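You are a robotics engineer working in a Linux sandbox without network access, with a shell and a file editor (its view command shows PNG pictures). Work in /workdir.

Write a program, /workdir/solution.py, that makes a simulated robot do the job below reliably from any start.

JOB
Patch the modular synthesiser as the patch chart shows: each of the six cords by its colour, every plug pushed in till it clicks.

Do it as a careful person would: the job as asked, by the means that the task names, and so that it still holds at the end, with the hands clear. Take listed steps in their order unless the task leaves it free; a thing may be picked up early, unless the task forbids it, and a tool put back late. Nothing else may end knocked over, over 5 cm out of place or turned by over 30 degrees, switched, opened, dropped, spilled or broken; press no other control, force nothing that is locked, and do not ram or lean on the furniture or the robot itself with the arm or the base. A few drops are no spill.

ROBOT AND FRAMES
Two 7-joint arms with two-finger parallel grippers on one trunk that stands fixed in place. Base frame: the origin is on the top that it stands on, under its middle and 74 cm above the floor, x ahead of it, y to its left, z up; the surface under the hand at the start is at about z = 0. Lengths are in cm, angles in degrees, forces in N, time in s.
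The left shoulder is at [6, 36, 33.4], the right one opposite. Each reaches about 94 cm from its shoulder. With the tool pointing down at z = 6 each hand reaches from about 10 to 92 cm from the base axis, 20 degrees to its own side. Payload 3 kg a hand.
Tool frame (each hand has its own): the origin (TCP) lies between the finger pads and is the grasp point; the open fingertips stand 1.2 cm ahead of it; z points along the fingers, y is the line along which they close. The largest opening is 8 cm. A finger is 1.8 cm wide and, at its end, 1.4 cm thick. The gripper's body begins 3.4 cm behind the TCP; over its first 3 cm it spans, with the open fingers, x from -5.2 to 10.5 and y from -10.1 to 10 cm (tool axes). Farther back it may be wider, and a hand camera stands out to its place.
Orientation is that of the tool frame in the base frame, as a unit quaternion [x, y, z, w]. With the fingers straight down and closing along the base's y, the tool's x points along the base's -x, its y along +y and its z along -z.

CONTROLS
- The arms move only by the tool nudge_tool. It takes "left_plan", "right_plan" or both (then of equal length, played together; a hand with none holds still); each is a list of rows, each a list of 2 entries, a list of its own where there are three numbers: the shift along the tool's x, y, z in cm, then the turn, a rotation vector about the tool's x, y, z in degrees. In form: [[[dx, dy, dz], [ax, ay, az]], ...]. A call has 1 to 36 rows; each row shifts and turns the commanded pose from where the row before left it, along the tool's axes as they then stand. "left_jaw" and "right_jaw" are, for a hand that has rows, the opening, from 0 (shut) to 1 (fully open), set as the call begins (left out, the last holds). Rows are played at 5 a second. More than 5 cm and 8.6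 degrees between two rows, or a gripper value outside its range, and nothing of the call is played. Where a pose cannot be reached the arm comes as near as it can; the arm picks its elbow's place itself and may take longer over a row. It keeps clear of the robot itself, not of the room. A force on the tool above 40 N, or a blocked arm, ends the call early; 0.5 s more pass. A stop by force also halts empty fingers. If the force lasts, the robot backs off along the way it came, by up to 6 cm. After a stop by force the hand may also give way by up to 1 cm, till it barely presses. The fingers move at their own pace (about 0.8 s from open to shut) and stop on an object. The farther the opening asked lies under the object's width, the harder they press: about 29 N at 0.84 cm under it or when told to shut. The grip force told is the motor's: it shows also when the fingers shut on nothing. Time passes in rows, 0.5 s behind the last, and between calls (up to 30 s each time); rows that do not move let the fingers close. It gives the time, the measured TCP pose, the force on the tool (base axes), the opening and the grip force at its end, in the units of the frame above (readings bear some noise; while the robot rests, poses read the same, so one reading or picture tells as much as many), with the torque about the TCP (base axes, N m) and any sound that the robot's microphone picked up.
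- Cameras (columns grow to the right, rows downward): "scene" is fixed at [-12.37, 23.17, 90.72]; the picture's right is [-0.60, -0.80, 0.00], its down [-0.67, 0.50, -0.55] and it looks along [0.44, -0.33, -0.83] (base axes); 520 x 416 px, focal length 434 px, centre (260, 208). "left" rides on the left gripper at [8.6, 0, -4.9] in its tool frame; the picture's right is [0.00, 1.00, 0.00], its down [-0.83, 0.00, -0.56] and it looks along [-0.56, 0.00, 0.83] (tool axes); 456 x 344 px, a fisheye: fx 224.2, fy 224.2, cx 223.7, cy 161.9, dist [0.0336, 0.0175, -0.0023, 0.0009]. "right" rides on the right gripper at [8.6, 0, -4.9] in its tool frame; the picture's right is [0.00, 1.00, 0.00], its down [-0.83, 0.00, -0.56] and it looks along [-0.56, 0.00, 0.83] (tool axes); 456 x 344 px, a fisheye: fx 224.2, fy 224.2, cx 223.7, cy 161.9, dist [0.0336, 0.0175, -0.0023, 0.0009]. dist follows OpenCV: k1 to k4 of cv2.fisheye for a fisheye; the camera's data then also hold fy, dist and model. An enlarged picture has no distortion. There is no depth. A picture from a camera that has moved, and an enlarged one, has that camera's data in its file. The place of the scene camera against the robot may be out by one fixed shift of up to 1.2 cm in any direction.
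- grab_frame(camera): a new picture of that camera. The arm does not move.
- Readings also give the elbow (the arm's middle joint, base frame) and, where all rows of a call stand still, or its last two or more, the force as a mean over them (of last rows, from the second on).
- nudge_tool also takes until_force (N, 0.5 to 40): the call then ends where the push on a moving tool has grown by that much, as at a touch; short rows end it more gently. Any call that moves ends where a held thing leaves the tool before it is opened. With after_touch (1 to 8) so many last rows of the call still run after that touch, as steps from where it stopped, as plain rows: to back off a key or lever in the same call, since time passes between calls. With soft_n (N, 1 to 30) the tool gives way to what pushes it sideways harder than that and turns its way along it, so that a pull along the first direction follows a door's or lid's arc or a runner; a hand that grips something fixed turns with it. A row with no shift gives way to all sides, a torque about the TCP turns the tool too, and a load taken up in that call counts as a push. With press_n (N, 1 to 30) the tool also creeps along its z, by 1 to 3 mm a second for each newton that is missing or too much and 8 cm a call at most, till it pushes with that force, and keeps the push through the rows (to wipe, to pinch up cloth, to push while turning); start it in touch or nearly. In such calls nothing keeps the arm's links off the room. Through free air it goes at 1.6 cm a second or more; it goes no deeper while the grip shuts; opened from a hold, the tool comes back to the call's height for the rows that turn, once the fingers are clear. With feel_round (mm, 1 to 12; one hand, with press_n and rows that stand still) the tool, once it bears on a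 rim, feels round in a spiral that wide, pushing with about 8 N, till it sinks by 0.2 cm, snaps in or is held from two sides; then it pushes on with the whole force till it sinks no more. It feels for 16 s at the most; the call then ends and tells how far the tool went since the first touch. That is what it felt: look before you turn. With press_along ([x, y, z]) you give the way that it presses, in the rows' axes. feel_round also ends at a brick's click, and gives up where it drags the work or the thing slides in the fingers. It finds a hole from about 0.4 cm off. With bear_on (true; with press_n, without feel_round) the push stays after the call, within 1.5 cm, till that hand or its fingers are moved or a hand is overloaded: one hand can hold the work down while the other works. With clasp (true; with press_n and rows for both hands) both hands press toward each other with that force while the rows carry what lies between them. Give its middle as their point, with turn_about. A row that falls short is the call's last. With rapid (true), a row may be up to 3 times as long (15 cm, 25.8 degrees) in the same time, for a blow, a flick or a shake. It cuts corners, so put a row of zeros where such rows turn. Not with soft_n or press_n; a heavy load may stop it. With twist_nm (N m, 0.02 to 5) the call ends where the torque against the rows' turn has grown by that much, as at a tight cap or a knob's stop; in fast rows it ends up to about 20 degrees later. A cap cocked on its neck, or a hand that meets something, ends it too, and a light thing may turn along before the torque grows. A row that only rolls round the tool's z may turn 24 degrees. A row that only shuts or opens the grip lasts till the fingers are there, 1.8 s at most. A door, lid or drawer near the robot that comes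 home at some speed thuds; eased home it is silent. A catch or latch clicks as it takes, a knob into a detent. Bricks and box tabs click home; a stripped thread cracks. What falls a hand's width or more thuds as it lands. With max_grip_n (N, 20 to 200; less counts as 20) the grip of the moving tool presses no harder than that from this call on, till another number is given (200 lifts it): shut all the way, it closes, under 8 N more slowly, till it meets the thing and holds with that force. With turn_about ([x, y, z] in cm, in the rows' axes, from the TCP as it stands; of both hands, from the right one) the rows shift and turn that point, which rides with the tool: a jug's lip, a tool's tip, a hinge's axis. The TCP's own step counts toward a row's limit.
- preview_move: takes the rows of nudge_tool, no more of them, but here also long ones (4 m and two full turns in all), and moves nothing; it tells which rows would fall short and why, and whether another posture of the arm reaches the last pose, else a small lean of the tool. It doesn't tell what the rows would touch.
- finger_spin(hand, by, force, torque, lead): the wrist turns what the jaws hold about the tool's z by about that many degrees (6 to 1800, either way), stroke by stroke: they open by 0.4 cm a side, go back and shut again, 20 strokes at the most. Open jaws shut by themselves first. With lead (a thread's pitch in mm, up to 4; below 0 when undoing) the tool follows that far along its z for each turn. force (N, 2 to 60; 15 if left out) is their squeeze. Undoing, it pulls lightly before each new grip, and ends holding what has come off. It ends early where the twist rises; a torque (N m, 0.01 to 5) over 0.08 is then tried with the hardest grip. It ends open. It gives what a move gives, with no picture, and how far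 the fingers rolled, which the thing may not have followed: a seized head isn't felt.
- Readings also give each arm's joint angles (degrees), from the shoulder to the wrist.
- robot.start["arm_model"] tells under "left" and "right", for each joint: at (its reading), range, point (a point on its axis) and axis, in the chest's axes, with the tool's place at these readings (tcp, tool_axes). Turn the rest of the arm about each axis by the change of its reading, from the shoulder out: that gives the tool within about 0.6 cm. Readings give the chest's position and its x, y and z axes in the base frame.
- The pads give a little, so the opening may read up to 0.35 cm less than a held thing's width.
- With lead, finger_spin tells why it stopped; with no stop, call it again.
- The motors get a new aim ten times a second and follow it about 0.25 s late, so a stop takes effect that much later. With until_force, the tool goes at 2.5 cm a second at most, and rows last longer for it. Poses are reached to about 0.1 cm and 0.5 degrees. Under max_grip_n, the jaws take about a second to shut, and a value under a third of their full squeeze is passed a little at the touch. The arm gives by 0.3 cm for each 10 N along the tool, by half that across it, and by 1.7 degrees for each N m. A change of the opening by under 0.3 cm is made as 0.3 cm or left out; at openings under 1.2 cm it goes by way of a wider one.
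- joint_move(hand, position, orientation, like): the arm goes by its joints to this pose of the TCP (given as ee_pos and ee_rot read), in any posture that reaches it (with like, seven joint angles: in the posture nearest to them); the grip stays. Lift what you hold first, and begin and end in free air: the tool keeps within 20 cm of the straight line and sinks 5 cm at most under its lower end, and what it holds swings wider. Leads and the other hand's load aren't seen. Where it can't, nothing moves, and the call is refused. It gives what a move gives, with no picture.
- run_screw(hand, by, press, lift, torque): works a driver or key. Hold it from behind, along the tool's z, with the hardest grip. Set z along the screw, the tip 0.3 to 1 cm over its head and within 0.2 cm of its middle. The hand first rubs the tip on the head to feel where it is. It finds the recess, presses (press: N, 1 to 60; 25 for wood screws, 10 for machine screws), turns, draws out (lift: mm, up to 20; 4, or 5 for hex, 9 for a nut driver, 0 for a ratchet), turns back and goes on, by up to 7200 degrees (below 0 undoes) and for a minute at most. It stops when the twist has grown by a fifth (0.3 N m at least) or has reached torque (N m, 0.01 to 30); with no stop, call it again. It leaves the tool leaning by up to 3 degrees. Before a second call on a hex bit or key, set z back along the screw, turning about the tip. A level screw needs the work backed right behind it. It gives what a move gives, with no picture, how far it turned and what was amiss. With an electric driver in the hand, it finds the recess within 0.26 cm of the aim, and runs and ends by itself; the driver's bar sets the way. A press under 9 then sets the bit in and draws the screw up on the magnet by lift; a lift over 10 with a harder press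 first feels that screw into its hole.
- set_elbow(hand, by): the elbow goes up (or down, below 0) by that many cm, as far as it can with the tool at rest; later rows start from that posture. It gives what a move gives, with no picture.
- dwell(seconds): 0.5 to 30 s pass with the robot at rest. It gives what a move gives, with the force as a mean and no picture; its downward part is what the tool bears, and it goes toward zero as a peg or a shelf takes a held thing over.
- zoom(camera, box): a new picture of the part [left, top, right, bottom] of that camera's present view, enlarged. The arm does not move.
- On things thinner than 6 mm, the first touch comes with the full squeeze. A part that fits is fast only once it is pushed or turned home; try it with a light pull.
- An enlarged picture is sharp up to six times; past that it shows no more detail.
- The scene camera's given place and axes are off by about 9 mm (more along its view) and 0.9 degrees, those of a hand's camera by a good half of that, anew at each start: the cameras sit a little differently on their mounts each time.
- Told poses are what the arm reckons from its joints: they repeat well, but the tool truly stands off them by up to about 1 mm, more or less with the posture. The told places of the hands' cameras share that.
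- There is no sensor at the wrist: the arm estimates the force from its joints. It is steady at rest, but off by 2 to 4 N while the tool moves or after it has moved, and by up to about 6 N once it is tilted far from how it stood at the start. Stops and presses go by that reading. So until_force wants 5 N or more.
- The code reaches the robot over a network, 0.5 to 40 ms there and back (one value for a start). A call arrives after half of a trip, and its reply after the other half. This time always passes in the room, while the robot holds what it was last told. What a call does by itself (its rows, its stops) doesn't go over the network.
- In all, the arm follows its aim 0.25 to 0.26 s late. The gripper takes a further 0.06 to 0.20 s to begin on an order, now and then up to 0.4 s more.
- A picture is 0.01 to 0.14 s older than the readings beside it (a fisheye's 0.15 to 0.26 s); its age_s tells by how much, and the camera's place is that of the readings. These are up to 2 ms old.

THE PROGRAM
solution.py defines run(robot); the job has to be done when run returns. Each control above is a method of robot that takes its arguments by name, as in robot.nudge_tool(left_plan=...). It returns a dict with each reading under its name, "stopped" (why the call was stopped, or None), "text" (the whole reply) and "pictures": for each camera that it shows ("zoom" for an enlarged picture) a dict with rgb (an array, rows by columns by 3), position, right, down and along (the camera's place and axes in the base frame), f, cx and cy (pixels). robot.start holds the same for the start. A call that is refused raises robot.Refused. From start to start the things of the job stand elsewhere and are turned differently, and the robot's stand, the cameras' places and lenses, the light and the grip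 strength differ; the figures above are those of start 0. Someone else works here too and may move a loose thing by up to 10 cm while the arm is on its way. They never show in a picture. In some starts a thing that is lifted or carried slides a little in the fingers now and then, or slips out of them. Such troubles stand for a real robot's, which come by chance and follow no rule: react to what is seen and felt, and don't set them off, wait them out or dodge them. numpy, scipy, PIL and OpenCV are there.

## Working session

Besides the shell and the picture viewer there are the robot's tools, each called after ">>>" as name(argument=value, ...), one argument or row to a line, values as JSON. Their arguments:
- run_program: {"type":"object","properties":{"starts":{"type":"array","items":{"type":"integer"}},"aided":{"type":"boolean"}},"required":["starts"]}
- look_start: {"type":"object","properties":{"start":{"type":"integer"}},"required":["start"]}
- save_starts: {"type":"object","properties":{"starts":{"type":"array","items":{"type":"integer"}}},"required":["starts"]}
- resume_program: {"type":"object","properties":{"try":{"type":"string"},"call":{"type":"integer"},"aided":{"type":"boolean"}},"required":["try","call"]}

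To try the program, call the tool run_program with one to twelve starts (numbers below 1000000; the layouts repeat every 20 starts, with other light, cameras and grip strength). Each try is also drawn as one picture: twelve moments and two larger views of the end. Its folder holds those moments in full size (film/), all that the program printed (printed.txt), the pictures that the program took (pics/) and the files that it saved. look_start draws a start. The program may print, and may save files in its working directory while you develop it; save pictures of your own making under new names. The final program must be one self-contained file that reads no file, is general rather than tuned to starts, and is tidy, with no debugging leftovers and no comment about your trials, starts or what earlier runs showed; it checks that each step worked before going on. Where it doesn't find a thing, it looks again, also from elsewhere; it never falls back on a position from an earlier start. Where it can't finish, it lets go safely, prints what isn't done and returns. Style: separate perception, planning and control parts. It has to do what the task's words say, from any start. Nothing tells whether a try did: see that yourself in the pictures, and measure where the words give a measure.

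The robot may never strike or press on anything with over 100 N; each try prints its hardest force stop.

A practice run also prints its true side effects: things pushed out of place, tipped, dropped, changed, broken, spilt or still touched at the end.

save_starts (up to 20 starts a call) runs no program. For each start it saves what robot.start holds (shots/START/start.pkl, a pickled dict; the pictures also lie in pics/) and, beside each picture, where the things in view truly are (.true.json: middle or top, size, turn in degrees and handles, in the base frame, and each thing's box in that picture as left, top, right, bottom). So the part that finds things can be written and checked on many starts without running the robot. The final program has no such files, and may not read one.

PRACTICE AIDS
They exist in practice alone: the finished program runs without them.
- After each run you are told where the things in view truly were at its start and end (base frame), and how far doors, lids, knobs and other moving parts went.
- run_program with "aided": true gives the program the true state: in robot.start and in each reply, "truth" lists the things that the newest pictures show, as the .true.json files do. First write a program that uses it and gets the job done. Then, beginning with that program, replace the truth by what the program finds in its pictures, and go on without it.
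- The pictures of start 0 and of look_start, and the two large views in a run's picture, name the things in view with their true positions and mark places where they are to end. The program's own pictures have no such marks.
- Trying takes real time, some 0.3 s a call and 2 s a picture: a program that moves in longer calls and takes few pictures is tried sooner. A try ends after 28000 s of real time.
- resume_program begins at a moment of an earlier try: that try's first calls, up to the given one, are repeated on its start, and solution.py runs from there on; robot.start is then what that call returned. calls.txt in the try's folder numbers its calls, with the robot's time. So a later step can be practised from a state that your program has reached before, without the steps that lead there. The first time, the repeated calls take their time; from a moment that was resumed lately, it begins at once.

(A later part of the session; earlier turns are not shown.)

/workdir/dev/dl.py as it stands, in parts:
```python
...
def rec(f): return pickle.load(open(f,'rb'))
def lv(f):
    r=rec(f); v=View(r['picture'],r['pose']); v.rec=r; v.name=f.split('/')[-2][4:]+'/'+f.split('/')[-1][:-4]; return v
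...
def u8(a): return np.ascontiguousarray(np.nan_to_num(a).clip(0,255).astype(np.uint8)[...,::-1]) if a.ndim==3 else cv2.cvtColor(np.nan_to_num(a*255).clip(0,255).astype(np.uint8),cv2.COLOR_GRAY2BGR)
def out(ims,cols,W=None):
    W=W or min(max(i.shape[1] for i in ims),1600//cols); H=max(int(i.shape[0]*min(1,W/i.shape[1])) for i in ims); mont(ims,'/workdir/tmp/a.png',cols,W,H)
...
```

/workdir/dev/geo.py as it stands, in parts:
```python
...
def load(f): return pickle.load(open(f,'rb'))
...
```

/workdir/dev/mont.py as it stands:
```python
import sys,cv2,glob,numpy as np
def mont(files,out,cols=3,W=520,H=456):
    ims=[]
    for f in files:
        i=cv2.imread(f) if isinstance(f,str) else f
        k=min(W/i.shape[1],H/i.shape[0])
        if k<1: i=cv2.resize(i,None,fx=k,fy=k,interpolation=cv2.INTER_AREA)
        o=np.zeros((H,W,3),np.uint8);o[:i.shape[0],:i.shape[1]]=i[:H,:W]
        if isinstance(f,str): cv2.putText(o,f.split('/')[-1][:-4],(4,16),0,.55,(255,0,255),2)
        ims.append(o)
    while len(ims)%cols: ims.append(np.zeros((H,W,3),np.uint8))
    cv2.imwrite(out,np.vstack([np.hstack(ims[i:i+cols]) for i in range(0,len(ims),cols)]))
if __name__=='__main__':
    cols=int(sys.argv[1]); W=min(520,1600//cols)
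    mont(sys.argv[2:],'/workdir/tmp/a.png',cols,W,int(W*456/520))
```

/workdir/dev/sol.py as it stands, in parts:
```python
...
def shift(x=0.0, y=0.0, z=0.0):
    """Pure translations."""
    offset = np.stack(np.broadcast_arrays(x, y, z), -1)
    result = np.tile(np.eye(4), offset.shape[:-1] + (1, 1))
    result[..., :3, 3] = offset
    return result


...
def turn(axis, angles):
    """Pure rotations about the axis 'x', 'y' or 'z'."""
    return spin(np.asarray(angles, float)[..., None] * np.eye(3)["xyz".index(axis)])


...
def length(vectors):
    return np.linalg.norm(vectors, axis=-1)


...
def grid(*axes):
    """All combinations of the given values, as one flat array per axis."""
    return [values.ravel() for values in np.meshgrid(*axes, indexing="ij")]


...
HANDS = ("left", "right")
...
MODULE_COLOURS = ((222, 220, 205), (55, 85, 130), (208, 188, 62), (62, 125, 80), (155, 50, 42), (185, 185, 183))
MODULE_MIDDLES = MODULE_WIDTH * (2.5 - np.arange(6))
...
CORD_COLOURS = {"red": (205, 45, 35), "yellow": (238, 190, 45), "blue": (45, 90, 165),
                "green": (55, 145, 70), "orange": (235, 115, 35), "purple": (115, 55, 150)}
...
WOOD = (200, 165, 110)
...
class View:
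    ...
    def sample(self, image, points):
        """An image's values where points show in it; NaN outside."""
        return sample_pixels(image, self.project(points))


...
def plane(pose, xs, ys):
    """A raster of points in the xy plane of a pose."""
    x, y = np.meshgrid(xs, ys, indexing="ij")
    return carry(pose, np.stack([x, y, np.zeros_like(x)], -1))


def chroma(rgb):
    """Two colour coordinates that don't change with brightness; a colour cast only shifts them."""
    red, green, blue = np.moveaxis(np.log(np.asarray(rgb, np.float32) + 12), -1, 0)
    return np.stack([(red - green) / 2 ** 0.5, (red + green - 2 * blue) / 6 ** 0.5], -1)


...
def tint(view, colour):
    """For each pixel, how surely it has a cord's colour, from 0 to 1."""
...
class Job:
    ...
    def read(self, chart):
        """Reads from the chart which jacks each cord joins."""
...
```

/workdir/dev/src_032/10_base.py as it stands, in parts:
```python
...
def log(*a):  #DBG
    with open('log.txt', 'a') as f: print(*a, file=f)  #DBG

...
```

```bash
cd /workdir; cat dev/src/40_ctrl.py; cat dev/t23.py; cat dev/t38.py; cat dev/lg.sh; cat dev/dl.py
```

```text
# ======================================================================================
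# Control
# ======================================================================================

STILL = [[0, 0, 0], [0, 0, 0]]


class Rig:
    """The robot's arms, grippers and cameras, with its newest readings."""

    def __init__(self, robot):
        self.robot, self.state = robot, robot.start
        self.lenses, self.mounts = {}, {}
        for hand in HANDS:
            self.lenses[hand] = robot.start["pictures"].get(hand) or robot.grab_frame(camera=hand)["pictures"][hand]
            self.mounts[hand] = inverse(self.pose(hand)) @ told_pose(self.lenses[hand])
        self.corrections = {hand: np.eye(4) for hand in HANDS}
        self.casts = {camera: np.zeros(2) for camera in HANDS + ("scene",)}
        self.aims = {hand: self.pose(hand) for hand in HANDS}
        self.settled, self.clicks, self.pops = False, 0, 0
        self.shots = 0  #DBG

    def pose(self, hand):
        pose = at(self.state[f"{hand}_ee_pos"])
        pose[:3, :3] = Rotation.from_quat(self.state[f"{hand}_ee_rot"]).as_matrix()
        return pose

    def joints(self, hand):
        return np.array(self.state[f"{hand}_joint angles"])

    def postures(self):
        return {hand: self.joints(hand) for hand in HANDS}

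    def width(self, hand):
        return self.state[f"{hand}_width"]

    def force(self, hand):
        return np.array(self.state[f"{hand}_force"])

    def mount(self, hand):
        return self.mounts[hand] @ self.corrections[hand]

    def call(self, control, **arguments):
        self.state = getattr(self.robot, control)(**arguments)
        self.settled = control == "dwell"
        sounds = self.state["text"].partition("heard:")[2].partition("\n")[0]
        self.clicks += "snap" in sounds or "click" in sounds
        self.pops += sounds.count("pop")
        extra = [l for l in self.state['text'].split('\n') if not l.startswith(('left_', 'right_', 'chest', 'time_s', 'left joints', 'right joints', 'left ', 'right '))]  #DBG
        for h in HANDS:  #DBG
            if h + '_plan' in arguments or arguments.get('hand') == h: log(f"   t={self.state['time_s']} {control} {h} p {origin(self.pose(h))} F {self.force(h)} w {self.width(h)} q {self.joints(h).round().astype(int)}", self.state['stopped'] or '', extra or '')  #DBG
        return self.state

    def play(self, hand, rows, opening=None, **options):
        """Plays rows; returns why they stopped early, if they did."""
        if opening is not None:
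            options[f"{hand}_jaw"] = float(np.clip(opening / 8, 0, 1))
        for first in range(0, len(rows), 36):
            if self.call("nudge_tool", **{f"{hand}_plan": rows[first:first + 36]}, **options)["stopped"]:
                break
        return self.state["stopped"]

    def go(self, hand, *targets, step=3.0, loaded=False, **options):
        """Leads the tool through targets on straight lines; returns why it stopped early, if it did.

        A `loaded` arm gives, so then the way starts from where the tool was last sent, not from where it stands.
        """
        rows, here = [], self.aims[hand] if loaded else self.pose(hand)
        for target in targets:
            change = inverse(here) @ target
            way, twist = origin(change), rotation_vector(change)
            count = int(max(1, np.ceil(length(way) / step), np.ceil(length(twist) / 7.5)))
            rows += [[carry(spin(-twist * k / count), way / count).tolist(), (twist / count).tolist()] for k in range(count)]
            here = target
        stopped = self.play(hand, rows, **options)
        self.aims[hand] = self.pose(hand) if stopped else here
        return stopped

    def move(self, hand, *targets, **options):
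        """A straight move through free air that has to arrive."""
        for _ in range(2):
            stopped = self.go(hand, *targets, **options)
            miss = inverse(self.pose(hand)) @ targets[-1]
            if not stopped and length(origin(miss)) < 0.4 and length(rotation_vector(miss)) < 2.5:
                return
            if stopped or length(origin(miss)) > 2.5:
                break
            log('   MISS', origin(miss), rotation_vector(miss))  #DBG
            targets, options["loaded"] = targets[-1:], False
        raise Mishap(f"the {hand} hand fell short ({stopped or 'out of reach'})")

    def swing(self, hand, pose, joints):
        """A move by the joints to a pose, in about the given posture; False if the robot refuses it."""
        quaternion = Rotation.from_matrix(pose[:3, :3]).as_quat()
        try:
            self.call("joint_move", hand=hand, position=origin(pose).tolist(), orientation=quaternion.tolist(),
                      like=joints.tolist())
        except self.robot.Refused as refusal:  #DBG
            log('   REFUSED', hand, origin(pose), pose[:3, 2], joints.round(1).tolist(), 'from', self.joints(hand).tolist(), 'other', self.joints(OTHER[hand]).tolist(), refusal); return False  #DBG
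        except self.robot.Refused:
            return False
        if np.abs(self.joints(hand) - joints).max() > 8: log('   POSTURE wanted', joints.round().astype(int))  #DBG
        if self.state["stopped"] or length(origin(self.pose(hand)) - origin(pose)) > 1.5:
            raise Mishap(f"the {hand} arm was stopped ({self.state['stopped']})")
        return True

    def grip(self, hand, opening):
        """Sets the jaws and returns the opening they come to."""
        self.play(hand, [STILL] * 3, opening)
        return self.width(hand)

    def press(self, hand, force, feel=None):
        """Pushes straight down, either feeling round by so many mm or giving way sideways."""
        manner = dict(feel_round=feel) if feel else dict(soft_n=2)
        self.play(hand, [STILL] * 7, press_n=force, press_along=(-self.pose(hand)[2, :3]).tolist(), **manner)

    def settle(self):
        if not self.settled:
            self.call("dwell", seconds=0.5)

    def look(self, camera, target=None, radius=None, tag=''):
        """A picture, for a hand's camera enlarged round a target if one is given."""
        self.settle()
        if target is None:
            reply = self.robot.grab_frame(camera=camera)
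            picture = reply["pictures"][camera]
        else:
            lens = View(self.lenses[camera]).placed(self.pose(camera) @ self.mount(camera))
            size = np.array(lens.rgb.shape[1::-1])
            half = np.clip(lens.focal[0] * np.arctan2(radius, length(target - lens.eye)), 30, size[1] / 2)
            middle = np.clip(lens.project(target), half, size - half)
            reply = self.robot.zoom(camera=camera, box=[int(round(v)) for v in np.r_[middle - half, middle + half]])
            picture = reply["pictures"]["zoom"]
        view = View(picture, cast=self.casts[camera])
        if camera in HANDS:
            view = view.placed(view.pose @ self.corrections[camera])
        self.shots += 1  #DBG
        name = f'v{self.shots:03d}_{tag}_{camera}'  #DBG
        log('   shot', name)  #DBG
        pickle.dump(dict(picture=dict(picture), pose=view.pose, tools={h: self.pose(h) for h in HANDS}, joints={h: self.joints(h) for h in HANDS}, widths={h: self.width(h) for h in HANDS}, truth=reply.get('truth'), target=target, mounts=self.mounts, cast=view.cast, note=getattr(self, 'note', None)), open(name + '.pkl', 'wb'))  #DBG
        self.truth = reply.get('truth')  #DBG
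        return view
def true_thing(rig, colour, near):  #DBG
    T = (rig.truth['things'] if isinstance(rig.truth, dict) else rig.truth) or []  #DBG
    return min((x for x in T if x['name'] == colour + ' patch plug'), key=lambda x: length(np.array(x['centre']) - near), default=None)  #DBG
def true_plug(rig, colour, plug):  #DBG
    c = carry(plug, (0, 0, -1.2)); t = true_thing(rig, colour, c)  #DBG
    return '' if t is None else f"ERR {-carry(inverse(plug @ shift(z=-1.2)), t['centre'])} tilt {round(float(np.degrees(np.arccos(abs(plug[2, 2]))) - t['tilt']), 1)}"  #DBG
def true_grip(rig, colour, hand, grip):  #DBG
    return true_plug(rig, colour, rig.pose(hand) @ grip)  #DBG
# t23.py RUN text [starts] : the last view before each mishap with that text (first of each streak only)
from dl import *
import re
L=[]
for d in sorted(glob.glob('/workdir/runs/%s_*'%sys.argv[1])):
    if len(sys.argv)>3 and d.split('start')[-1] not in sys.argv[3:]: continue
    last=None; streak=False
    for l in open(d+'/log.txt'):
        m=re.search(r'shot (\S+)',l)
        if m: last=m.group(1)
        if 'RESULT' in l or l.startswith('UNPLUG') or l.startswith('CHECK'): streak=False
        if l.startswith('MISHAP') and sys.argv[2] in l and not streak: L.append(d+'/'+last+'.pkl'); streak=True
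print(len(L)); ims=[]
for f in L[:20]:
    v=lv(f); c=v.rec['note'].get('colour','')
    a=u8(v.rgb.astype(float)); cv2.putText(a,v.name[5:12]+c,(4,34),0,1.2,(255,0,255),2); ims+= [a]
out(ims,5)
from dl import *
ims=[]
for p in sys.argv[1:]:
    for v in lvs(p):
        a=u8(v.rgb.astype(float)); cv2.putText(a,v.name,(4,26),0,.8,(255,0,255),2); ims.append(a)
out(ims,min(4,len(ims)))
#!/bin/bash
# lg.sh RUN START FROM TO [width]
sed -n "$3,$4p" /workdir/runs/$1_start$2/log.txt | grep -vE "^   (plug|rough|plan|  try|restage)|dwell" | sed -E "s/np.float64//g; s/ +/ /g; s/\[ /[/g; s/nudge_tool/N/; s/joint_move/J/; s/stopped.*passed its limit/PASSED/; s/\(the readings.*//; s/([0-9]\.[0-9]{2})[0-9]+/\1/g" | cut -c1-${5:-190}
import sys;sys.path.insert(0,'/workdir/dev')
from sol import *
import sol,glob
from mont import mont
sol.log=print
def rec(f): return pickle.load(open(f,'rb'))
def lv(f):
    r=rec(f); v=View(r['picture'],r['pose']); v.rec=r; v.name=f.split('/')[-2][4:]+'/'+f.split('/')[-1][:-4]; return v
def lvs(pat): return [lv(f) for f in sorted(glob.glob('/workdir/runs/'+pat))]
def u8(a): return np.ascontiguousarray(np.nan_to_num(a).clip(0,255).astype(np.uint8)[...,::-1]) if a.ndim==3 else cv2.cvtColor(np.nan_to_num(a*255).clip(0,255).astype(np.uint8),cv2.COLOR_GRAY2BGR)
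def out(ims,cols,W=None):
    W=W or min(max(i.shape[1] for i in ims),1600//cols); H=max(int(i.shape[0]*min(1,W/i.shape[1])) for i in ims); mont(ims,'/workdir/tmp/a.png',cols,W,H)
def things(v):
    t=v.rec['truth']; return (t['things'] if isinstance(t,dict) else t) or []
def draw_fit(crop=None):
    (placed,pose),traces,good=fit_plug.last; k=0; ims=[]
    for v,(P,F,N,W) in zip(placed,traces):
        o=u8(v.rgb.astype(float)); px=v.project(carry(pose,P)); tip=v.project(carry(pose,[[0,0,1.2],[0,0,0]]))
        z=1
        if crop: 
            c=v.project(carry(pose,[0,0,-1.])); h=crop*v.focal[0]/length(origin(pose)-v.eye); z=200/h
            o=cv2.warpAffine(o,np.array([[z,0,200-z*c[0]],[0,z,200-z*c[1]]]),(400,400),flags=cv2.INTER_CUBIC); px,F,tip=[(a-c)*z+200 for a in (px,F,tip)]
        for a,b in zip(px,F):
            cv2.circle(o,tuple((a*8).astype(int)),10,(255,255,255),-1,cv2.LINE_AA,3); cv2.circle(o,tuple((b*8).astype(int)),8,(0,255,0) if good[k] else (255,0,255),-1,cv2.LINE_AA,3); k+=1
        cv2.circle(o,tuple((tip[0]*8).astype(int)),16,(0,0,255),-1,cv2.LINE_AA,3)
        ims.append(o)
    return ims
```

```bash
cd /workdir; cat dev/src/10_base.py | sed -n 1,90p; grep -n "calibrate\|^panel\|^chart" runs/032_start133/log.txt; cd dev; python3 t38.py '032_start133/v001*' '032_start133/v002*' '032_start133/v003*' '032_start133/v005*' '032_start132/v001*' '032_start132/v002*' '032_start132/v003*' '032_start132/v005*'; cp ../tmp/a.png ../tmp/b.png; python3 t23.py 032 "does not lie" 133
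```

```text
"""Patch a modular synthesiser as its chart shows.

A plug lies on its side but has to go in from above, so one hand picks it up and passes it to
the other, which takes it lengthwise, measures how it sits in the fingers and pushes it home.
Lengths are in cm, angles in degrees; poses are 4x4 matrices and may come in batches.
"""
from collections import namedtuple

import cv2
import numpy as np
from scipy import ndimage, optimize
from scipy.sparse.csgraph import dijkstra
from scipy.spatial import cKDTree
from scipy.spatial.transform import Rotation
import pickle, time, os  #DBG
np.set_printoptions(precision=2, suppress=True, linewidth=200)  #DBG
def log(*a):  #DBG
    with open('log.txt', 'a') as f: print(*a, file=f)  #DBG

# ======================================================================================
# Geometry and the shapes of the things in the job
# ======================================================================================


def shift(x=0.0, y=0.0, z=0.0):
    """Pure translations."""
    offset = np.stack(np.broadcast_arrays(x, y, z), -1)
    result = np.tile(np.eye(4), offset.shape[:-1] + (1, 1))
    result[..., :3, 3] = offset
    return result


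def at(points):
    """Pure translations to the given points."""
    return shift(*np.moveaxis(np.asarray(points, float), -1, 0))


def spin(vectors):
    """Pure rotations from rotation vectors."""
    vectors = np.asarray(vectors, float)
    result = np.tile(np.eye(4), vectors.shape[:-1] + (1, 1))
    matrices = Rotation.from_rotvec(vectors.reshape(-1, 3), degrees=True).as_matrix()
    result[..., :3, :3] = matrices.reshape(vectors.shape + (3,))
    return result


def turn(axis, angles):
    """Pure rotations about the axis 'x', 'y' or 'z'."""
    return spin(np.asarray(angles, float)[..., None] * np.eye(3)["xyz".index(axis)])


def tweak(numbers):
    """The pose made of a shift and a rotation vector."""
    return at(numbers[:3]) @ spin(numbers[3:6])


def inverse(pose):
    return np.linalg.inv(pose)


def origin(pose):
    return pose[..., :3, 3]


def carry(pose, points):
    """Points given in a pose's frame, expressed in its parent's."""
    points = np.asarray(points, float)
    moved = points @ np.swapaxes(pose[..., :3, :3], -1, -2)
    return moved + (origin(pose)[..., None, :] if pose.ndim > 2 and points.ndim > 1 else origin(pose))


def length(vectors):
    return np.linalg.norm(vectors, axis=-1)


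def unit(vectors):
    return vectors / np.maximum(length(vectors), 1e-9)[..., None]


def rotation_vector(pose):
    return Rotation.from_matrix(pose[..., :3, :3]).as_rotvec(degrees=True)


def heading(vectors):  #DBG
    return np.degrees(np.arctan2(vectors[..., 1], vectors[..., 0]))  #DBG
def angle_between(first, second):
    return np.degrees(np.arccos(np.clip((unit(first) * unit(second)).sum(-1), -1, 1)))


def frame(position, z_axis, x_hint):
7:panel [ 34.12 -17.     5.  ] -0.4 0.8754187293808269
8:chart [50.82 -8.7   0.  ] 10.2 0.8518244929673837
45:calibrate [0.462, -0.017, -0.374, 0.316, -0.226, 0.158, -0.672, 0.104, 0.445] 43 [0.08 0.17] [ 33.45 -16.89   5.  ]
56:calibrate [-0.179, -0.304, 0.018, -0.071, 0.443, -0.439, -0.6, 0.054, 0.576] 37 [0.09 0.19] [ 33.53 -16.94   5.  ]
59:chart [50.5 -8.8  0. ] 10.75 0.9441206275705536
2
```

View /workdir/tmp/b.png

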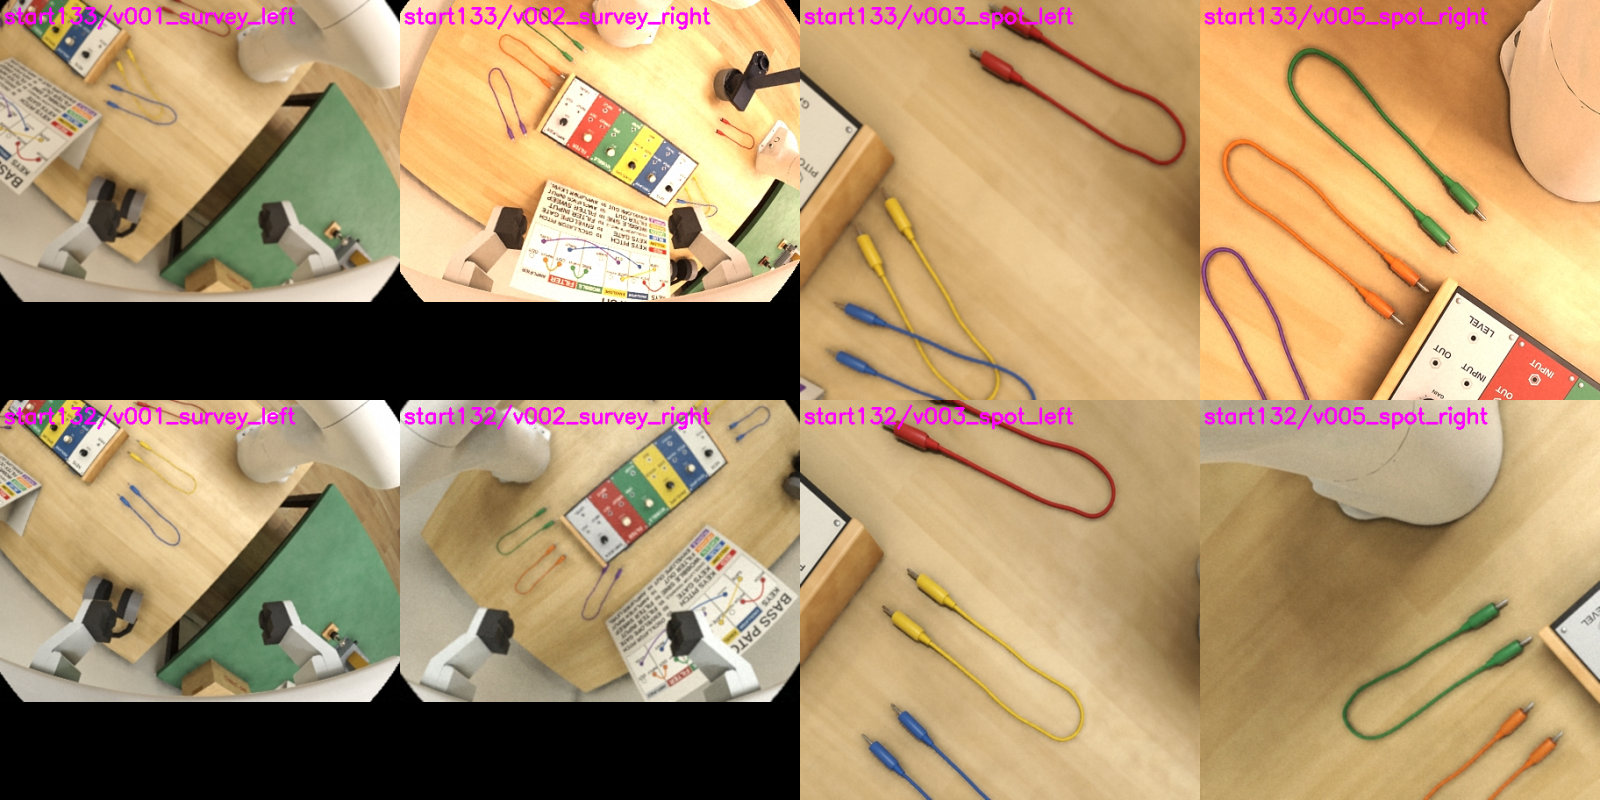

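```bash
cd /workdir/dev; sed -n 90,162p src/10_base.py | grep -nE "COLOUR|PAINT|WOOD|BACKGROUND" -A3; grep -E "shot|MISHAP|searched" ../runs/032_start133/log.txt | grep -B2 "does not lie" | grep shot | head -30 | awk '{print $2}' | tr '\n' ' '; python3 - <<'E'
from dl import *
import re
L=[];last=None
for l in open('/workdir/runs/032_start133/log.txt'):
    m=re.search(r'shot (\S+)',l)
    if m: last=m.group(1)
    if l.startswith('MISHAP') and 'does not lie' in l: L.append(last)
print(len(L))
ims=[]
for n in L[:20:2]:
    v=lv('/workdir/runs/032_start133/'+n+'.pkl'); v.cast=v.rec['cast']; c=v.rec['note']['colour']
    a=u8(v.rgb.astype(float)); cv2.putText(a,n[:4]+c,(4,34),0,1.2,(255,0,255),2); ims+=[a,u8(tint(v,c))]
print(v.cast)
out(ims,6)
E
```

```text
37:MODULE_COLOURS = ((222, 220, 205), (55, 85, 130), (208, 188, 62), (62, 125, 80), (155, 50, 42), (185, 185, 183))
38-MODULE_MIDDLES = MODULE_WIDTH * (2.5 - np.arange(6))
39-KNOB_ROW, UPPER_ROW, LOWER_ROW = 2.8, -1.2, -5.0
40-JACK_PLACES = {
--
58:CORD_COLOURS = {"red": (205, 45, 35), "yellow": (238, 190, 45), "blue": (45, 90, 165),
59-                "green": (55, 145, 70), "orange": (235, 115, 35), "purple": (115, 55, 150)}
60-
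61-# Plug frame: in the middle of the barrel's front face, z towards the pin's tip.
--
69:CORD_PAINTS = {"red": ((0.47, 0.41), (0.97, 0.8)), "yellow": ((0.14, 0.8), (0.21, 1.4)),
70-               "blue": ((-0.075, -0.16), (-0.35, -0.58)), "green": ((-0.16, 0.25), (-0.5, 0.26)),
71-               "orange": ((0.38, 0.64), (0.58, 1.3)), "purple": ((0.24, -0.01), (0.33, -0.35))}
72:BACKGROUND = ((0.01, 0.04), (0.25, 0.7))
73:WOOD = (200, 165, 110)
v026_pick_right v029_pick_right v036_pick_right v039_pick_right v042_pick_right v045_pick_right v051_pick_right v054_pick_right v056_spot_right v057_pick_right v058_spot_right v059_pick_right v060_spot_right v061_pick_right v063_spot_right v064_pick_right v066_pick_right v068_pick_right v078_pick_right v080_pick_right v081_spot_right v082_pick_right v084_pick_right v235_pick_right v238_pick_right v254_pick_right v263_pick_right v289_spot_left v290_pick_right 23
[-0.08 -0.08]
```

View /workdir/tmp/a.png

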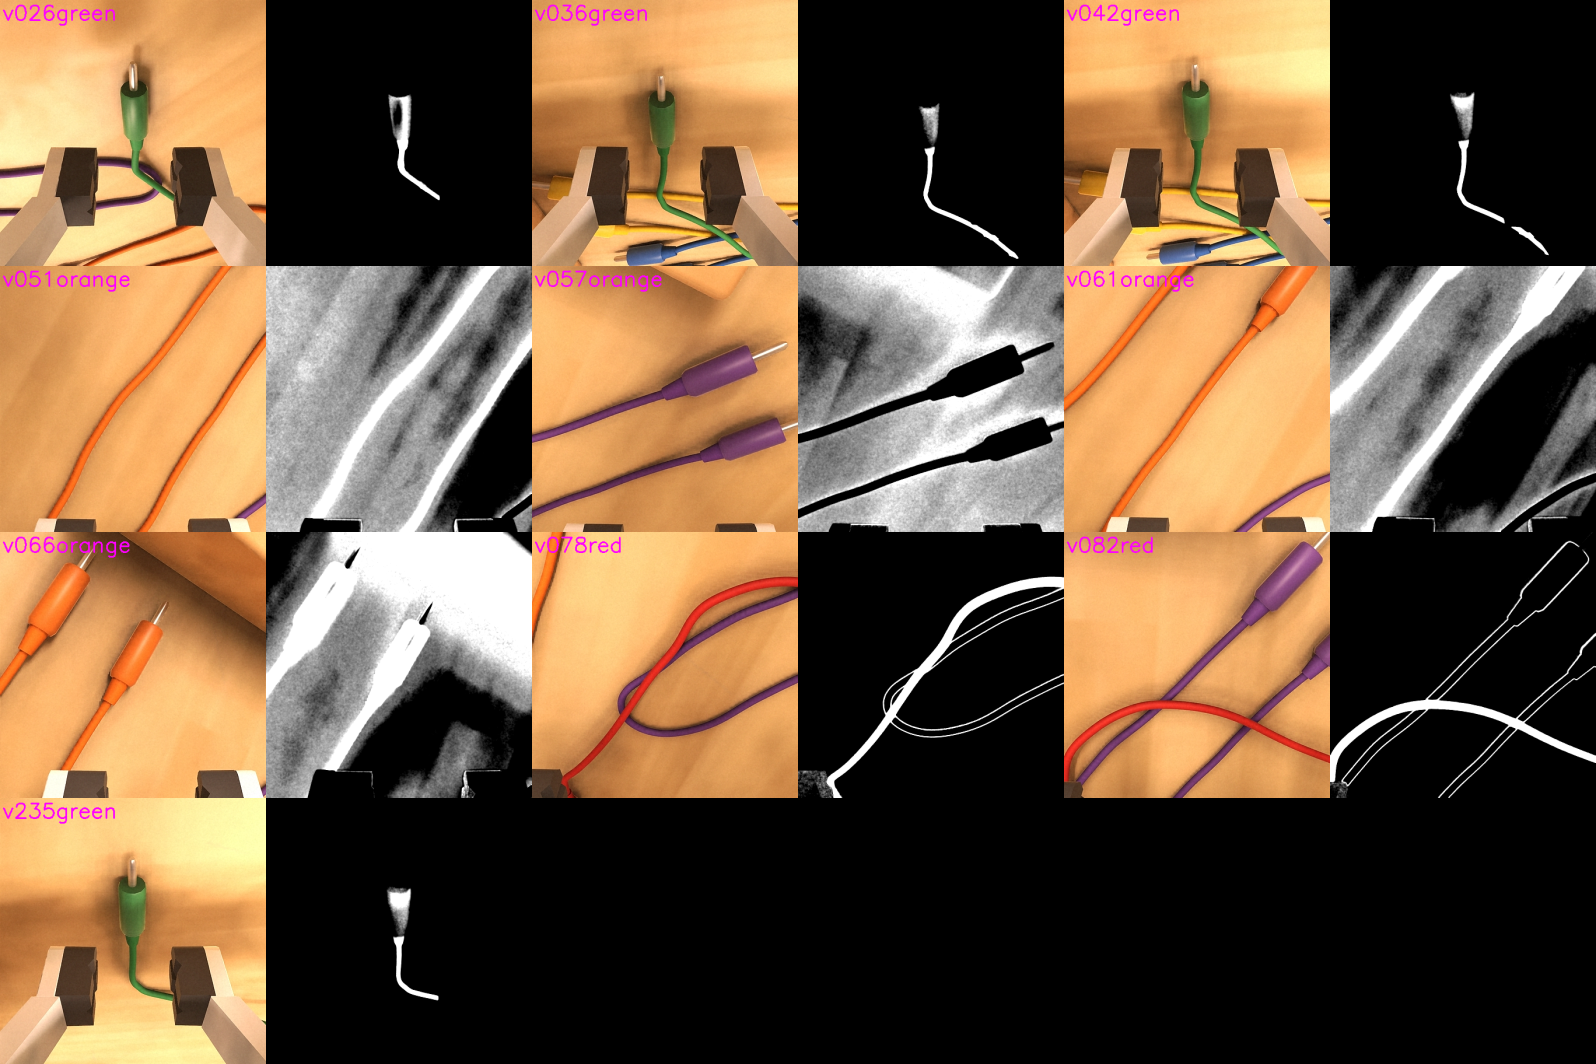

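```bash
cd /workdir/dev; cat > t39.py <<'E'
from dl import *
sol.log=lambda *a:0
P=plane(np.eye(4), np.arange(10, 55), np.arange(-45, 45))
rows=[]
for d in sorted(glob.glob('/workdir/runs/02[4-7]_*')+glob.glob('/workdir/runs/032_*')):
    for h in HANDS:
        fs=sorted(glob.glob(d+'/v*_survey_%s.pkl'%h))
        if not fs: continue
        v=lv(fs[-1]); rgb=v.sample(v.rgb,P).reshape(-1,3); rgb=rgb[np.isfinite(rgb[:,0])]
        c=chroma(rgb)-chroma(WOOD); ok=length(c)<0.3; un=ok&(rgb.max(1)<245)
        a=np.median(c[ok],0); b=np.median(c[un],0) if un.sum()>10 else np.full(2,np.nan)
        pk=[]
        for f in sorted(glob.glob(d+'/v*_pick_%s.pkl'%h))[:8]:
            r=lv(f).rgb[::8,::8].reshape(-1,3); cc=chroma(r)-chroma(WOOD); k=(length(cc-0.05)<0.3)&(r.max(1)<245)
            if k.sum()>200: pk.append(np.median(cc[k],0))
        pk=np.median(pk,0) if pk else np.full(2,np.nan)
        rows.append((d[-8:],h[0],np.median(rgb[ok],0),1-un.sum()/ok.sum(),un.sum(),a,b,pk))
rows.sort(key=lambda r:-r[2][0])
for r in rows[:22]+rows[-6:]: print(r[0],r[1],r[2].round(),round(r[3],2),r[4],'now',r[5],'unclipped',r[6],'pick',r[7])
A=np.array([np.r_[r[5],r[6],r[7]] for r in rows]); print(len(A))
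print('now  ',np.nanpercentile(A[:,:2],[0,5,50,95,100],axis=0).T)
print('uncl ',np.nanpercentile(A[:,2:4],[0,5,50,95,100],axis=0).T)
print('pick ',np.nanpercentile(A[:,4:],[0,5,50,95,100],axis=0).T)
print('pick-now',np.nanpercentile(A[:,4:]-A[:,:2],[0,5,50,95,100],axis=0).T)
print('pick-uncl',np.nanpercentile(A[:,4:]-A[:,2:4],[0,5,50,95,100],axis=0).T)
E
python3 t39.py
```

```text
start133 r [254. 236. 161.] 0.79 730 now [-0.08 -0.08] unclipped [ 0.03 -0.07] pick [0.1  0.14]
_start61 l [243. 207. 152.] 0.44 1513 now [-0.02 -0.09] unclipped [-0.01 -0.07] pick [-0.   -0.03]
_start90 r [240. 208. 156.] 0.45 1718 now [-0.04 -0.13] unclipped [-0.03 -0.11] pick [ 0.01 -0.01]
_start95 l [232. 194. 140.] 0.27 1878 now [-0.01 -0.06] unclipped [-0.   -0.05] pick [0.03 0.05]
_start97 r [230. 190. 131.] 0.26 2585 now [ 0.   -0.03] unclipped [ 0.01 -0.02] pick [0.04 0.08]
start104 r [230. 208. 155.] 0.24 2307 now [-0.06 -0.13] unclipped [-0.06 -0.12] pick [-0.03 -0.02]
start128 l [228. 197. 146.] 0.2 2041 now [-0.03 -0.09] unclipped [-0.03 -0.08] pick [-0.01 -0.03]
start146 l [226. 189. 130.] 0.19 2054 now [-0.01 -0.03] unclipped [-0.01 -0.02] pick [0.06 0.14]
start131 l [226. 185. 122.] 0.2 2193 now [0.01 0.  ] unclipped [0.01 0.02] pick [nan nan]
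_start64 r [224. 191. 133.] 0.21 2639 now [-0.03 -0.07] unclipped [-0.02 -0.05] pick [0.01 0.08]
start129 r [224. 188. 128.] 0.15 2969 now [-0.01 -0.05] unclipped [-0.01 -0.04] pick [0.01 0.06]
_start60 r [223. 185. 127.] 0.22 2834 now [ 0.   -0.02] unclipped [ 0.01 -0.  ] pick [0.03 0.08]
start110 l [223. 184. 127.] 0.06 2565 now [ 0.   -0.02] unclipped [ 0.   -0.02] pick [0.07 0.12]
start107 r [222. 189. 131.] 0.07 3079 now [-0.02 -0.06] unclipped [-0.02 -0.06] pick [-0.01  0.01]
start138 l [221. 176. 115.] 0.14 2296 now [0.02 0.02] unclipped [0.03 0.03] pick [0.07 0.13]
_start96 l [221. 176. 119.] 0.1 2476 now [0.02 0.  ] unclipped [0.02 0.01] pick [nan nan]
start130 r [219. 186. 139.] 0.18 2598 now [-0.03 -0.13] unclipped [-0.02 -0.12] pick [ 0.01 -0.  ]
_start92 r [219. 156.  95.] 0.15 3009 now [0.1 0.1] unclipped [0.1  0.11] pick [0.14 0.23]
_start93 l [219. 190. 142.] 0.1 2263 now [-0.03 -0.1 ] unclipped [-0.03 -0.1 ] pick [-0.03 -0.12]
start102 r [219. 183. 132.] 0.01 2616 now [-0.01 -0.07] unclipped [-0.01 -0.07] pick [ 0.01 -0.02]
start132 l [219. 188. 137.] 0.05 2477 now [-0.03 -0.08] unclipped [-0.03 -0.08] pick [0.04 0.07]
_start86 r [218. 177. 119.] 0.1 3320 now [ 0.01 -0.01] unclipped [ 0.02 -0.  ] pick [0.04 0.09]
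start124 l [169. 138.  95.] 0.0 2719 now [ 0.   -0.03] unclipped [ 0.   -0.03] pick [0.06 0.09]
start135 l [168. 143.  94.] 0.0 3108 now [-0.03 -0.01] unclipped [-0.03 -0.01] pick [-0.    0.07]
start107 l [167. 140.  95.] 0.0 2583 now [-0.01 -0.04] unclipped [-0.01 -0.04] pick [0.03 0.07]
_start98 l [165. 139.  95.] 0.0 2536 now [-0.02 -0.04] unclipped [-0.02 -0.04] pick [0.03 0.06]
start118 r [159. 133.  88.] 0.0 3375 now [-0.02 -0.04] unclipped [-0.02 -0.04] pick [-0.01 -0.  ]
start122 l [153. 130.  83.] 0.0 2947 now [-0.02  0.01] unclipped [-0.02  0.01] pick [0.02 0.07]
120
now   [[-0.08 -0.05 -0.02  0.02  0.1 ]
 [-0.14 -0.12 -0.06  0.03  0.1 ]]
uncl  [[-0.07 -0.04 -0.02  0.02  0.1 ]
 [-0.14 -0.11 -0.05  0.03  0.11]]
pick  [[-0.04 -0.03  0.01  0.06  0.14]
 [-0.12 -0.04  0.04  0.13  0.23]]
pick-now [[ 0.    0.01  0.03  0.07  0.19]
 [-0.01  0.04  0.1   0.15  0.23]]
pick-uncl [[-0.    0.01  0.03  0.07  0.08]
 [-0.02  0.03  0.09  0.14  0.22]]
```

```bash
cd /workdir/dev; cat > t40.py <<'E'
from dl import *
import re
sol.log=lambda *a:0
P=plane(np.eye(4), np.arange(10, 55), np.arange(-45, 45))
rows=[]
for d in sorted(glob.glob('/workdir/runs/02[4-7]_*')+glob.glob('/workdir/runs/032_*')):
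    txt=open(d+'/log.txt').read()
    m=re.findall(r'^panel \[\s*(\S+)\s+(\S+)\s+\S+\s*\] (\S+)',txt,re.M)[-1]; panel=shift(float(m[0]),float(m[1]),5)@turn('z',float(m[2]))
    for h in HANDS:
        fs=sorted(glob.glob(d+'/v*_survey_%s.pkl'%h))
        v=lv(fs[-1]); R=dict(name=d[-8:]+h[0])
        R['survey']=v.sample(v.rgb,P).reshape(-1,3)
        R['grip']=v.rgb[300:344:2,120:340:2].reshape(-1,3)
        R['spot']=[lv(f).rgb[::10,::10].reshape(-1,3) for f in sorted(glob.glob(d+'/v*_spot_%s.pkl'%h))[:2]]
        mods=[[] for _ in range(6)]
        for f in sorted(glob.glob(d+'/v*_cal_%s.pkl'%h)):
            v=lv(f)
            for k in range(6):
                s=v.sample(v.rgb,plane(panel@shift(0,MODULE_MIDDLES[k]),np.arange(-6,6,.5),np.arange(-2,2.1,.5))).reshape(-1,3); mods[k].append(s[np.isfinite(s[:,0])])
        R['mods']=[np.concatenate(m) for m in mods]
        R['picks']=[]
        for f in sorted(glob.glob(d+'/v*_pick_%s.pkl'%h))[:40]:
            v=lv(f); n=v.rec['note']
            if n['part']=='cord' or v.rec['target'] is None: continue
            t=v.rec['target']
            s=v.sample(v.rgb,t+np.stack(grid(np.linspace(-.25,.25,5),np.linspace(-.25,.25,5),(0,)),1))
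            R['picks'].append((n['colour'],np.nanmedian(s,0),v.rgb[::16,::16].reshape(-1,3),length(t-v.eye)))
        rows.append(R)
pickle.dump(rows,open('/workdir/tmp/casts.pkl','wb'))
E
time python3 t40.py; cat > t41.py <<'E'
from dl import *
rows=pickle.load(open('/workdir/tmp/casts.pkl','rb'))
allp={c:np.median([chroma(p[1]) for R in rows for p in R['picks'] if p[0]==c and np.isfinite(p[1][0])],0) for c in CORD_COLOURS}
mm=[np.nanmedian([np.median(chroma(R['mods'][k]),0) if len(R['mods'][k])>30 else [np.nan]*2 for R in rows],0) for k in range(6)]
print(allp); print(np.array(mm), chroma(np.array(MODULE_COLOURS)))
def wood(rgb,top=256,c0=0):
    rgb=rgb[np.isfinite(rgb[:,0])]; c=chroma(rgb)-chroma(WOOD); ok=(length(c-c0)<0.3)&(rgb.max(1)<top)
    return np.median(c[ok],0) if ok.sum()>30 else np.full(2,np.nan)
T=[];X={}
for R in rows:
    d=[chroma(p[1])-allp[p[0]] for p in R['picks'] if np.isfinite(p[1][0])]; d=[x for x in d if length(x)<.3]
    if len(d)<6: continue
    T.append(np.median(d,0))
    def put(k,v): X.setdefault(k,[]).append(v)
    put('name',R['name'])
    put('now',wood(R['survey'])); put('s245',wood(R['survey'],245)); put('s225',wood(R['survey'],225))
    put('spot',wood(np.concatenate(R['spot']),240))
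    put('pick',wood(np.concatenate([p[2] for p in R['picks']]),245,.05))
    put('grip',np.median(chroma(R['grip']),0))
    put('mods',np.median(np.concatenate([chroma(m[m.max(1)<245])-mm[k] for k,m in enumerate(R['mods'])]),0))
    put('modsraw',np.median(np.concatenate([chroma(m[m.max(1)<245])-chroma(MODULE_COLOURS[k]) for k,m in enumerate(R['mods'])]),0))
T=np.array(T); names=X.pop('name'); print(len(T),'target sd',T.std(0)); i=names.index('start133r'); print('133',T[i])
for k,x in X.items():
    e=np.array(x)-T; o=np.nanmedian(e,0); print(k,'offset',o.round(3).tolist(),'sd',np.nanstd(e,0).round(3).tolist(),'max',np.nanmax(abs(e-o),0),'133',(e[i]-o))
E
python3 t41.py
```

```text
Traceback (most recent call last):
  File "/workdir/dev/t40.py", line 24, in <module>
    if n['part']=='cord' or v.rec['target'] is None: continue
       ~^^^^^^^^
KeyError: 'part'

real	0m0.399s
user	0m0.517s
sys	0m0.043s
Traceback (most recent call last):
  File "/workdir/dev/t41.py", line 2, in <module>
    rows=pickle.load(open('/workdir/tmp/casts.pkl','rb'))
                     ~~~~^^^^^^^^^^^^^^^^^^^^^^^^^^^^^^^
FileNotFoundError: [Errno 2] No such file or directory: '/workdir/tmp/casts.pkl'
```

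```bash
cd /workdir/dev; sed -i "s/if n\['part'\]=='cord' or/if not n or n.get('part','cord')=='cord' or/" t40.py; time python3 t40.py; python3 t41.py 2>&1 | grep -v Warn
```

```text
{'red': array([0.73, 0.58], dtype=float32), 'yellow': array([0.15, 1.02], dtype=float32), 'blue': array([-0.21, -0.42], dtype=float32), 'green': array([-0.31,  0.24], dtype=float32), 'orange': array([0.45, 0.87], dtype=float32), 'purple': array([ 0.26, -0.18], dtype=float32)}
[[ 0.03  0.1 ]
 [-0.17 -0.29]
 [ 0.12  0.92]
 [-0.3   0.17]
 [ 0.63  0.56]
 [ 0.04  0.11]] [[ 0.01  0.06]
 [-0.26 -0.46]
 [ 0.07  0.85]
 [-0.44  0.07]
 [ 0.7   0.52]
 [ 0.    0.01]]
64 target sd [0.03 0.05]
133 [0.09 0.09]
now offset [-0.017000000923871994, -0.052000001072883606] sd [0.023000000044703484, 0.03099999949336052] max [0.15 0.12] 133 [-0.15 -0.12]
s245 offset [-0.01600000075995922, -0.04899999871850014] sd [0.014000000432133675, 0.029999999329447746] max [0.04 0.12] 133 [-0.04 -0.12]
s225 offset [-0.012000000104308128, -0.0430000014603138] sd [0.014000000432133675, 0.029999999329447746] max [0.04 0.12] 133 [-0.04 -0.12]
spot offset [0.004000000189989805, 0.014999999664723873] sd [0.017000000923871994, 0.04800000041723251] max [0.05 0.12] 133 [0.03 0.06]
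pick offset [0.012000000104308128, 0.03999999910593033] sd [0.012000000104308128, 0.019999999552965164] max [0.04 0.06] 133 [0.02 0.04]
grip offset [0.04399999976158142, 0.12600000202655792] sd [0.02199999988079071, 0.03400000184774399] max [0.13 0.14] 133 [-0.13 -0.14]
mods offset [0.004, 0.001] sd [0.013, 0.024] max [0.04 0.06] 133 [0.01 0.03]
modsraw offset [0.057999998331069946, 0.09000000357627869] sd [0.01600000075995922, 0.027000000700354576] max [0.05 0.06] 133 [0.04 0.05]
real	0m7.924s
user	0m2.077s
sys	0m1.147s
```

```bash
cd /workdir; grep -n "thud" runs/032_start133/log.txt | cut -c1-200; n=$(grep -n "thud, thud" runs/032_start133/log.txt | head -1 | cut -d: -f1); dev/lg.sh 032 133 $((n-42)) $((n+8)) 170
```

```text
2109:   t=3179.8 nudge_tool right p [-14.73 -63.85   3.  ] F [ 0.1  0.3 -0.6] w 6.98 q [-108   16  -10  161   37    4  -37]  ['heard: thud, thud, thud']
 t=3096.1 J right p [32.1 29.61 32.54] F [1.6 2. 0.5] w 2.53 q [65 19 4 100 -8 43 -168] 
 shot v261_spot_right
 known {'red': ([([44.1, 2.6], 60), ([43.6, -1.3], 38)], 24, 170, 9), 'yellow': ([], 0, 3, 0), 'blue': ([], 0, 0, 0), 'green': ([([35.3, 33.4], 45)], 18, 84, 20), 'orange
RESTAGE green 3097.1
 t=3103.3 J right p [35.17 33.32 16.02] F [-0.2 0.3 0.2] w 2.53 q [66 60 0 48 4 83 -118] 
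 t=3104.4 N right p [35.13 33.35 8.37] F [0.3 0.1 0.7] w 2.53 q [66 66 1 49 3 77 -118] 
 shot v262_pick_right
 t=3107.4 N right p [34.48 32.64 4.83] F [0.3 0. 0.1] w 2.53 q [63 66 6 54 -1 71 -159] 
 shot v263_pick_right
 searched 0.6 []
MISHAP The green cord it does not lie where it did 3108.4
 t=3109.8 N left p [32.41 43.08 62.65] F [0.8 -0.8 0.9] w 2.53 q [-15 -45 0 115 0 105 0] 
 t=3110.9 N right p [34.47 32.66 4.88] F [-0.3 0.5 -0.4] w 2.53 q [63 66 6 54 -1 71 -159] 
 t=3114.2 N right p [35.51 33.62 11.78] F [0.1 -0.6 -0.9] w 2.53 q [63 65 6 46 -1 80 -159] 
 t=3119.8 N right p [35.48 33.52 24.02] F [0. 0.1 -0.6] w 2.53 q [64 67 7 24 -2 100 -158] 
 t=3122.5 J right p [34.47 30.5 32.74] F [1. 1.4 -0.2] w 2.53 q [71 23 -4 93 1 48 -172] 
 shot v264_spot_right
 known {'red': ([([44.1, 2.6], 60), ([43.6, -1.3], 38)], 24, 170, 9), 'yellow': ([], 0, 1, 0), 'blue': ([], 0, 0, 0), 'green': ([([35.2, 33.4], 45)], 19, 92, 23), 'orange
RESTAGE green 3123.5
 t=3129.4 J right p [36.17 27.95 26.28] F [0.5 1.2 0.8] w 2.53 q [61 26 4 95 -3 49 -124] 
 t=3132.2 J right p [31.11 28.61 15.95] F [0.9 1.1 0.6] w 2.53 q [56 37 16 92 -12 52 -35] 
 t=3133.3 N right p [31.05 28.59 8.24] F [0.8 0.6 -0.5] w 2.53 q [56 45 14 92 -14 46 -33] 
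 shot v265_pick_right
 t=3136.1 N right p [30.95 28.57 4.76] F [1. 1. -0.3] w 2.53 q [62 48 7 91 -8 42 1] 
 shot v266_pick_right
 t=3138.1 N right p [31.14 28.59 3.05] F [1.2 1. -0.9] w 2.53 q [64 50 6 90 -7 40 6] 
 t=3139.6 N right p [31.11 28.57 1.28] F [-0.7 -0.8 4. ] w 2.53 q [64 52 6 89 -7 39 5] 
 t=3141.1 N right p [31.1 28.59 1.28] F [-0.8 1. 3.5] w 0.26 q [64 52 6 89 -7 39 5] 
 t=3155.0 N right p [30.85 19.97 32.98] F [-0.5 0.2 -1.2] w 0.22 q [56 11 10 104 -2 64 0] 
 t=3159.7 N right p [30.81 16.57 42.75] F [1. 0.7 -0.7] w 0.22 q [55 3 10 100 -1 76 -3] 
 t=3162.3 J right p [42.99 -37.99 54.21] F [0.1 1. -0.2] w 0.22 q [-1 -32 -1 119 -2 93 0] 
 t=3165.2 J right p [10.25 -69.6 43.02] F [1.9 0.3 0.3] w 0.22 q [-80 -40 -2 141 -1 79 36] 
 t=3175.9 N right p [-14.69 -63.68 6.8 ] F [0.1 1.3 -0.7] w 0.22 q [-94 7 -28 164 18 10 -22] 
 t=3177.9 N right p [-14.74 -63.86 3.01] F [0.2 0.2 -0.5] w 0.22 q [-108 16 -10 161 37 4 -37] 
 t=3179.8 N right p [-14.73 -63.85 3. ] F [0.1 0.3 -0.6] w 6.98 q [-108 16 -10 161 37 4 -37] ['heard: thud, thud, thud']
 t=3189.5 N right p [-14.85 -63.78 26.04] F [0. 0.2 -0.2] w 6.98 q [-100 -34 -28 159 -20 53 5] 
 shot v267_left_right
 hooked? [0. 0.] 6.98
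 t=3192.2 J right p [0.92 -67.98 29.07] F [-0.4 -0.2 1. ] w 6.98 q [-81 -39 -14 160 -19 61 -25] 
 t=3193.6 J right p [12.86 -67.46 32.74] F [0. -0.3 -0.2] w 6.98 q [-60 -41 -8 156 -22 69 -55] 
 shot v268_spot_right
 known {'red': ([([44.1, 2.6], 60), ([43.6, -1.3], 38)], 24, 170, 9), 'yellow': ([], 0, 1, 0), 'blue': ([], 0, 0, 0), 'green': ([], 0, 0, 0), 'orange': ([([25.4, 49.1], -
 t=3196.8 J right p [23.55 -67.53 33.79] F [0.2 0.2 -1.1] w 6.98 q [-52 -28 -1 145 -18 74 -43] 
```

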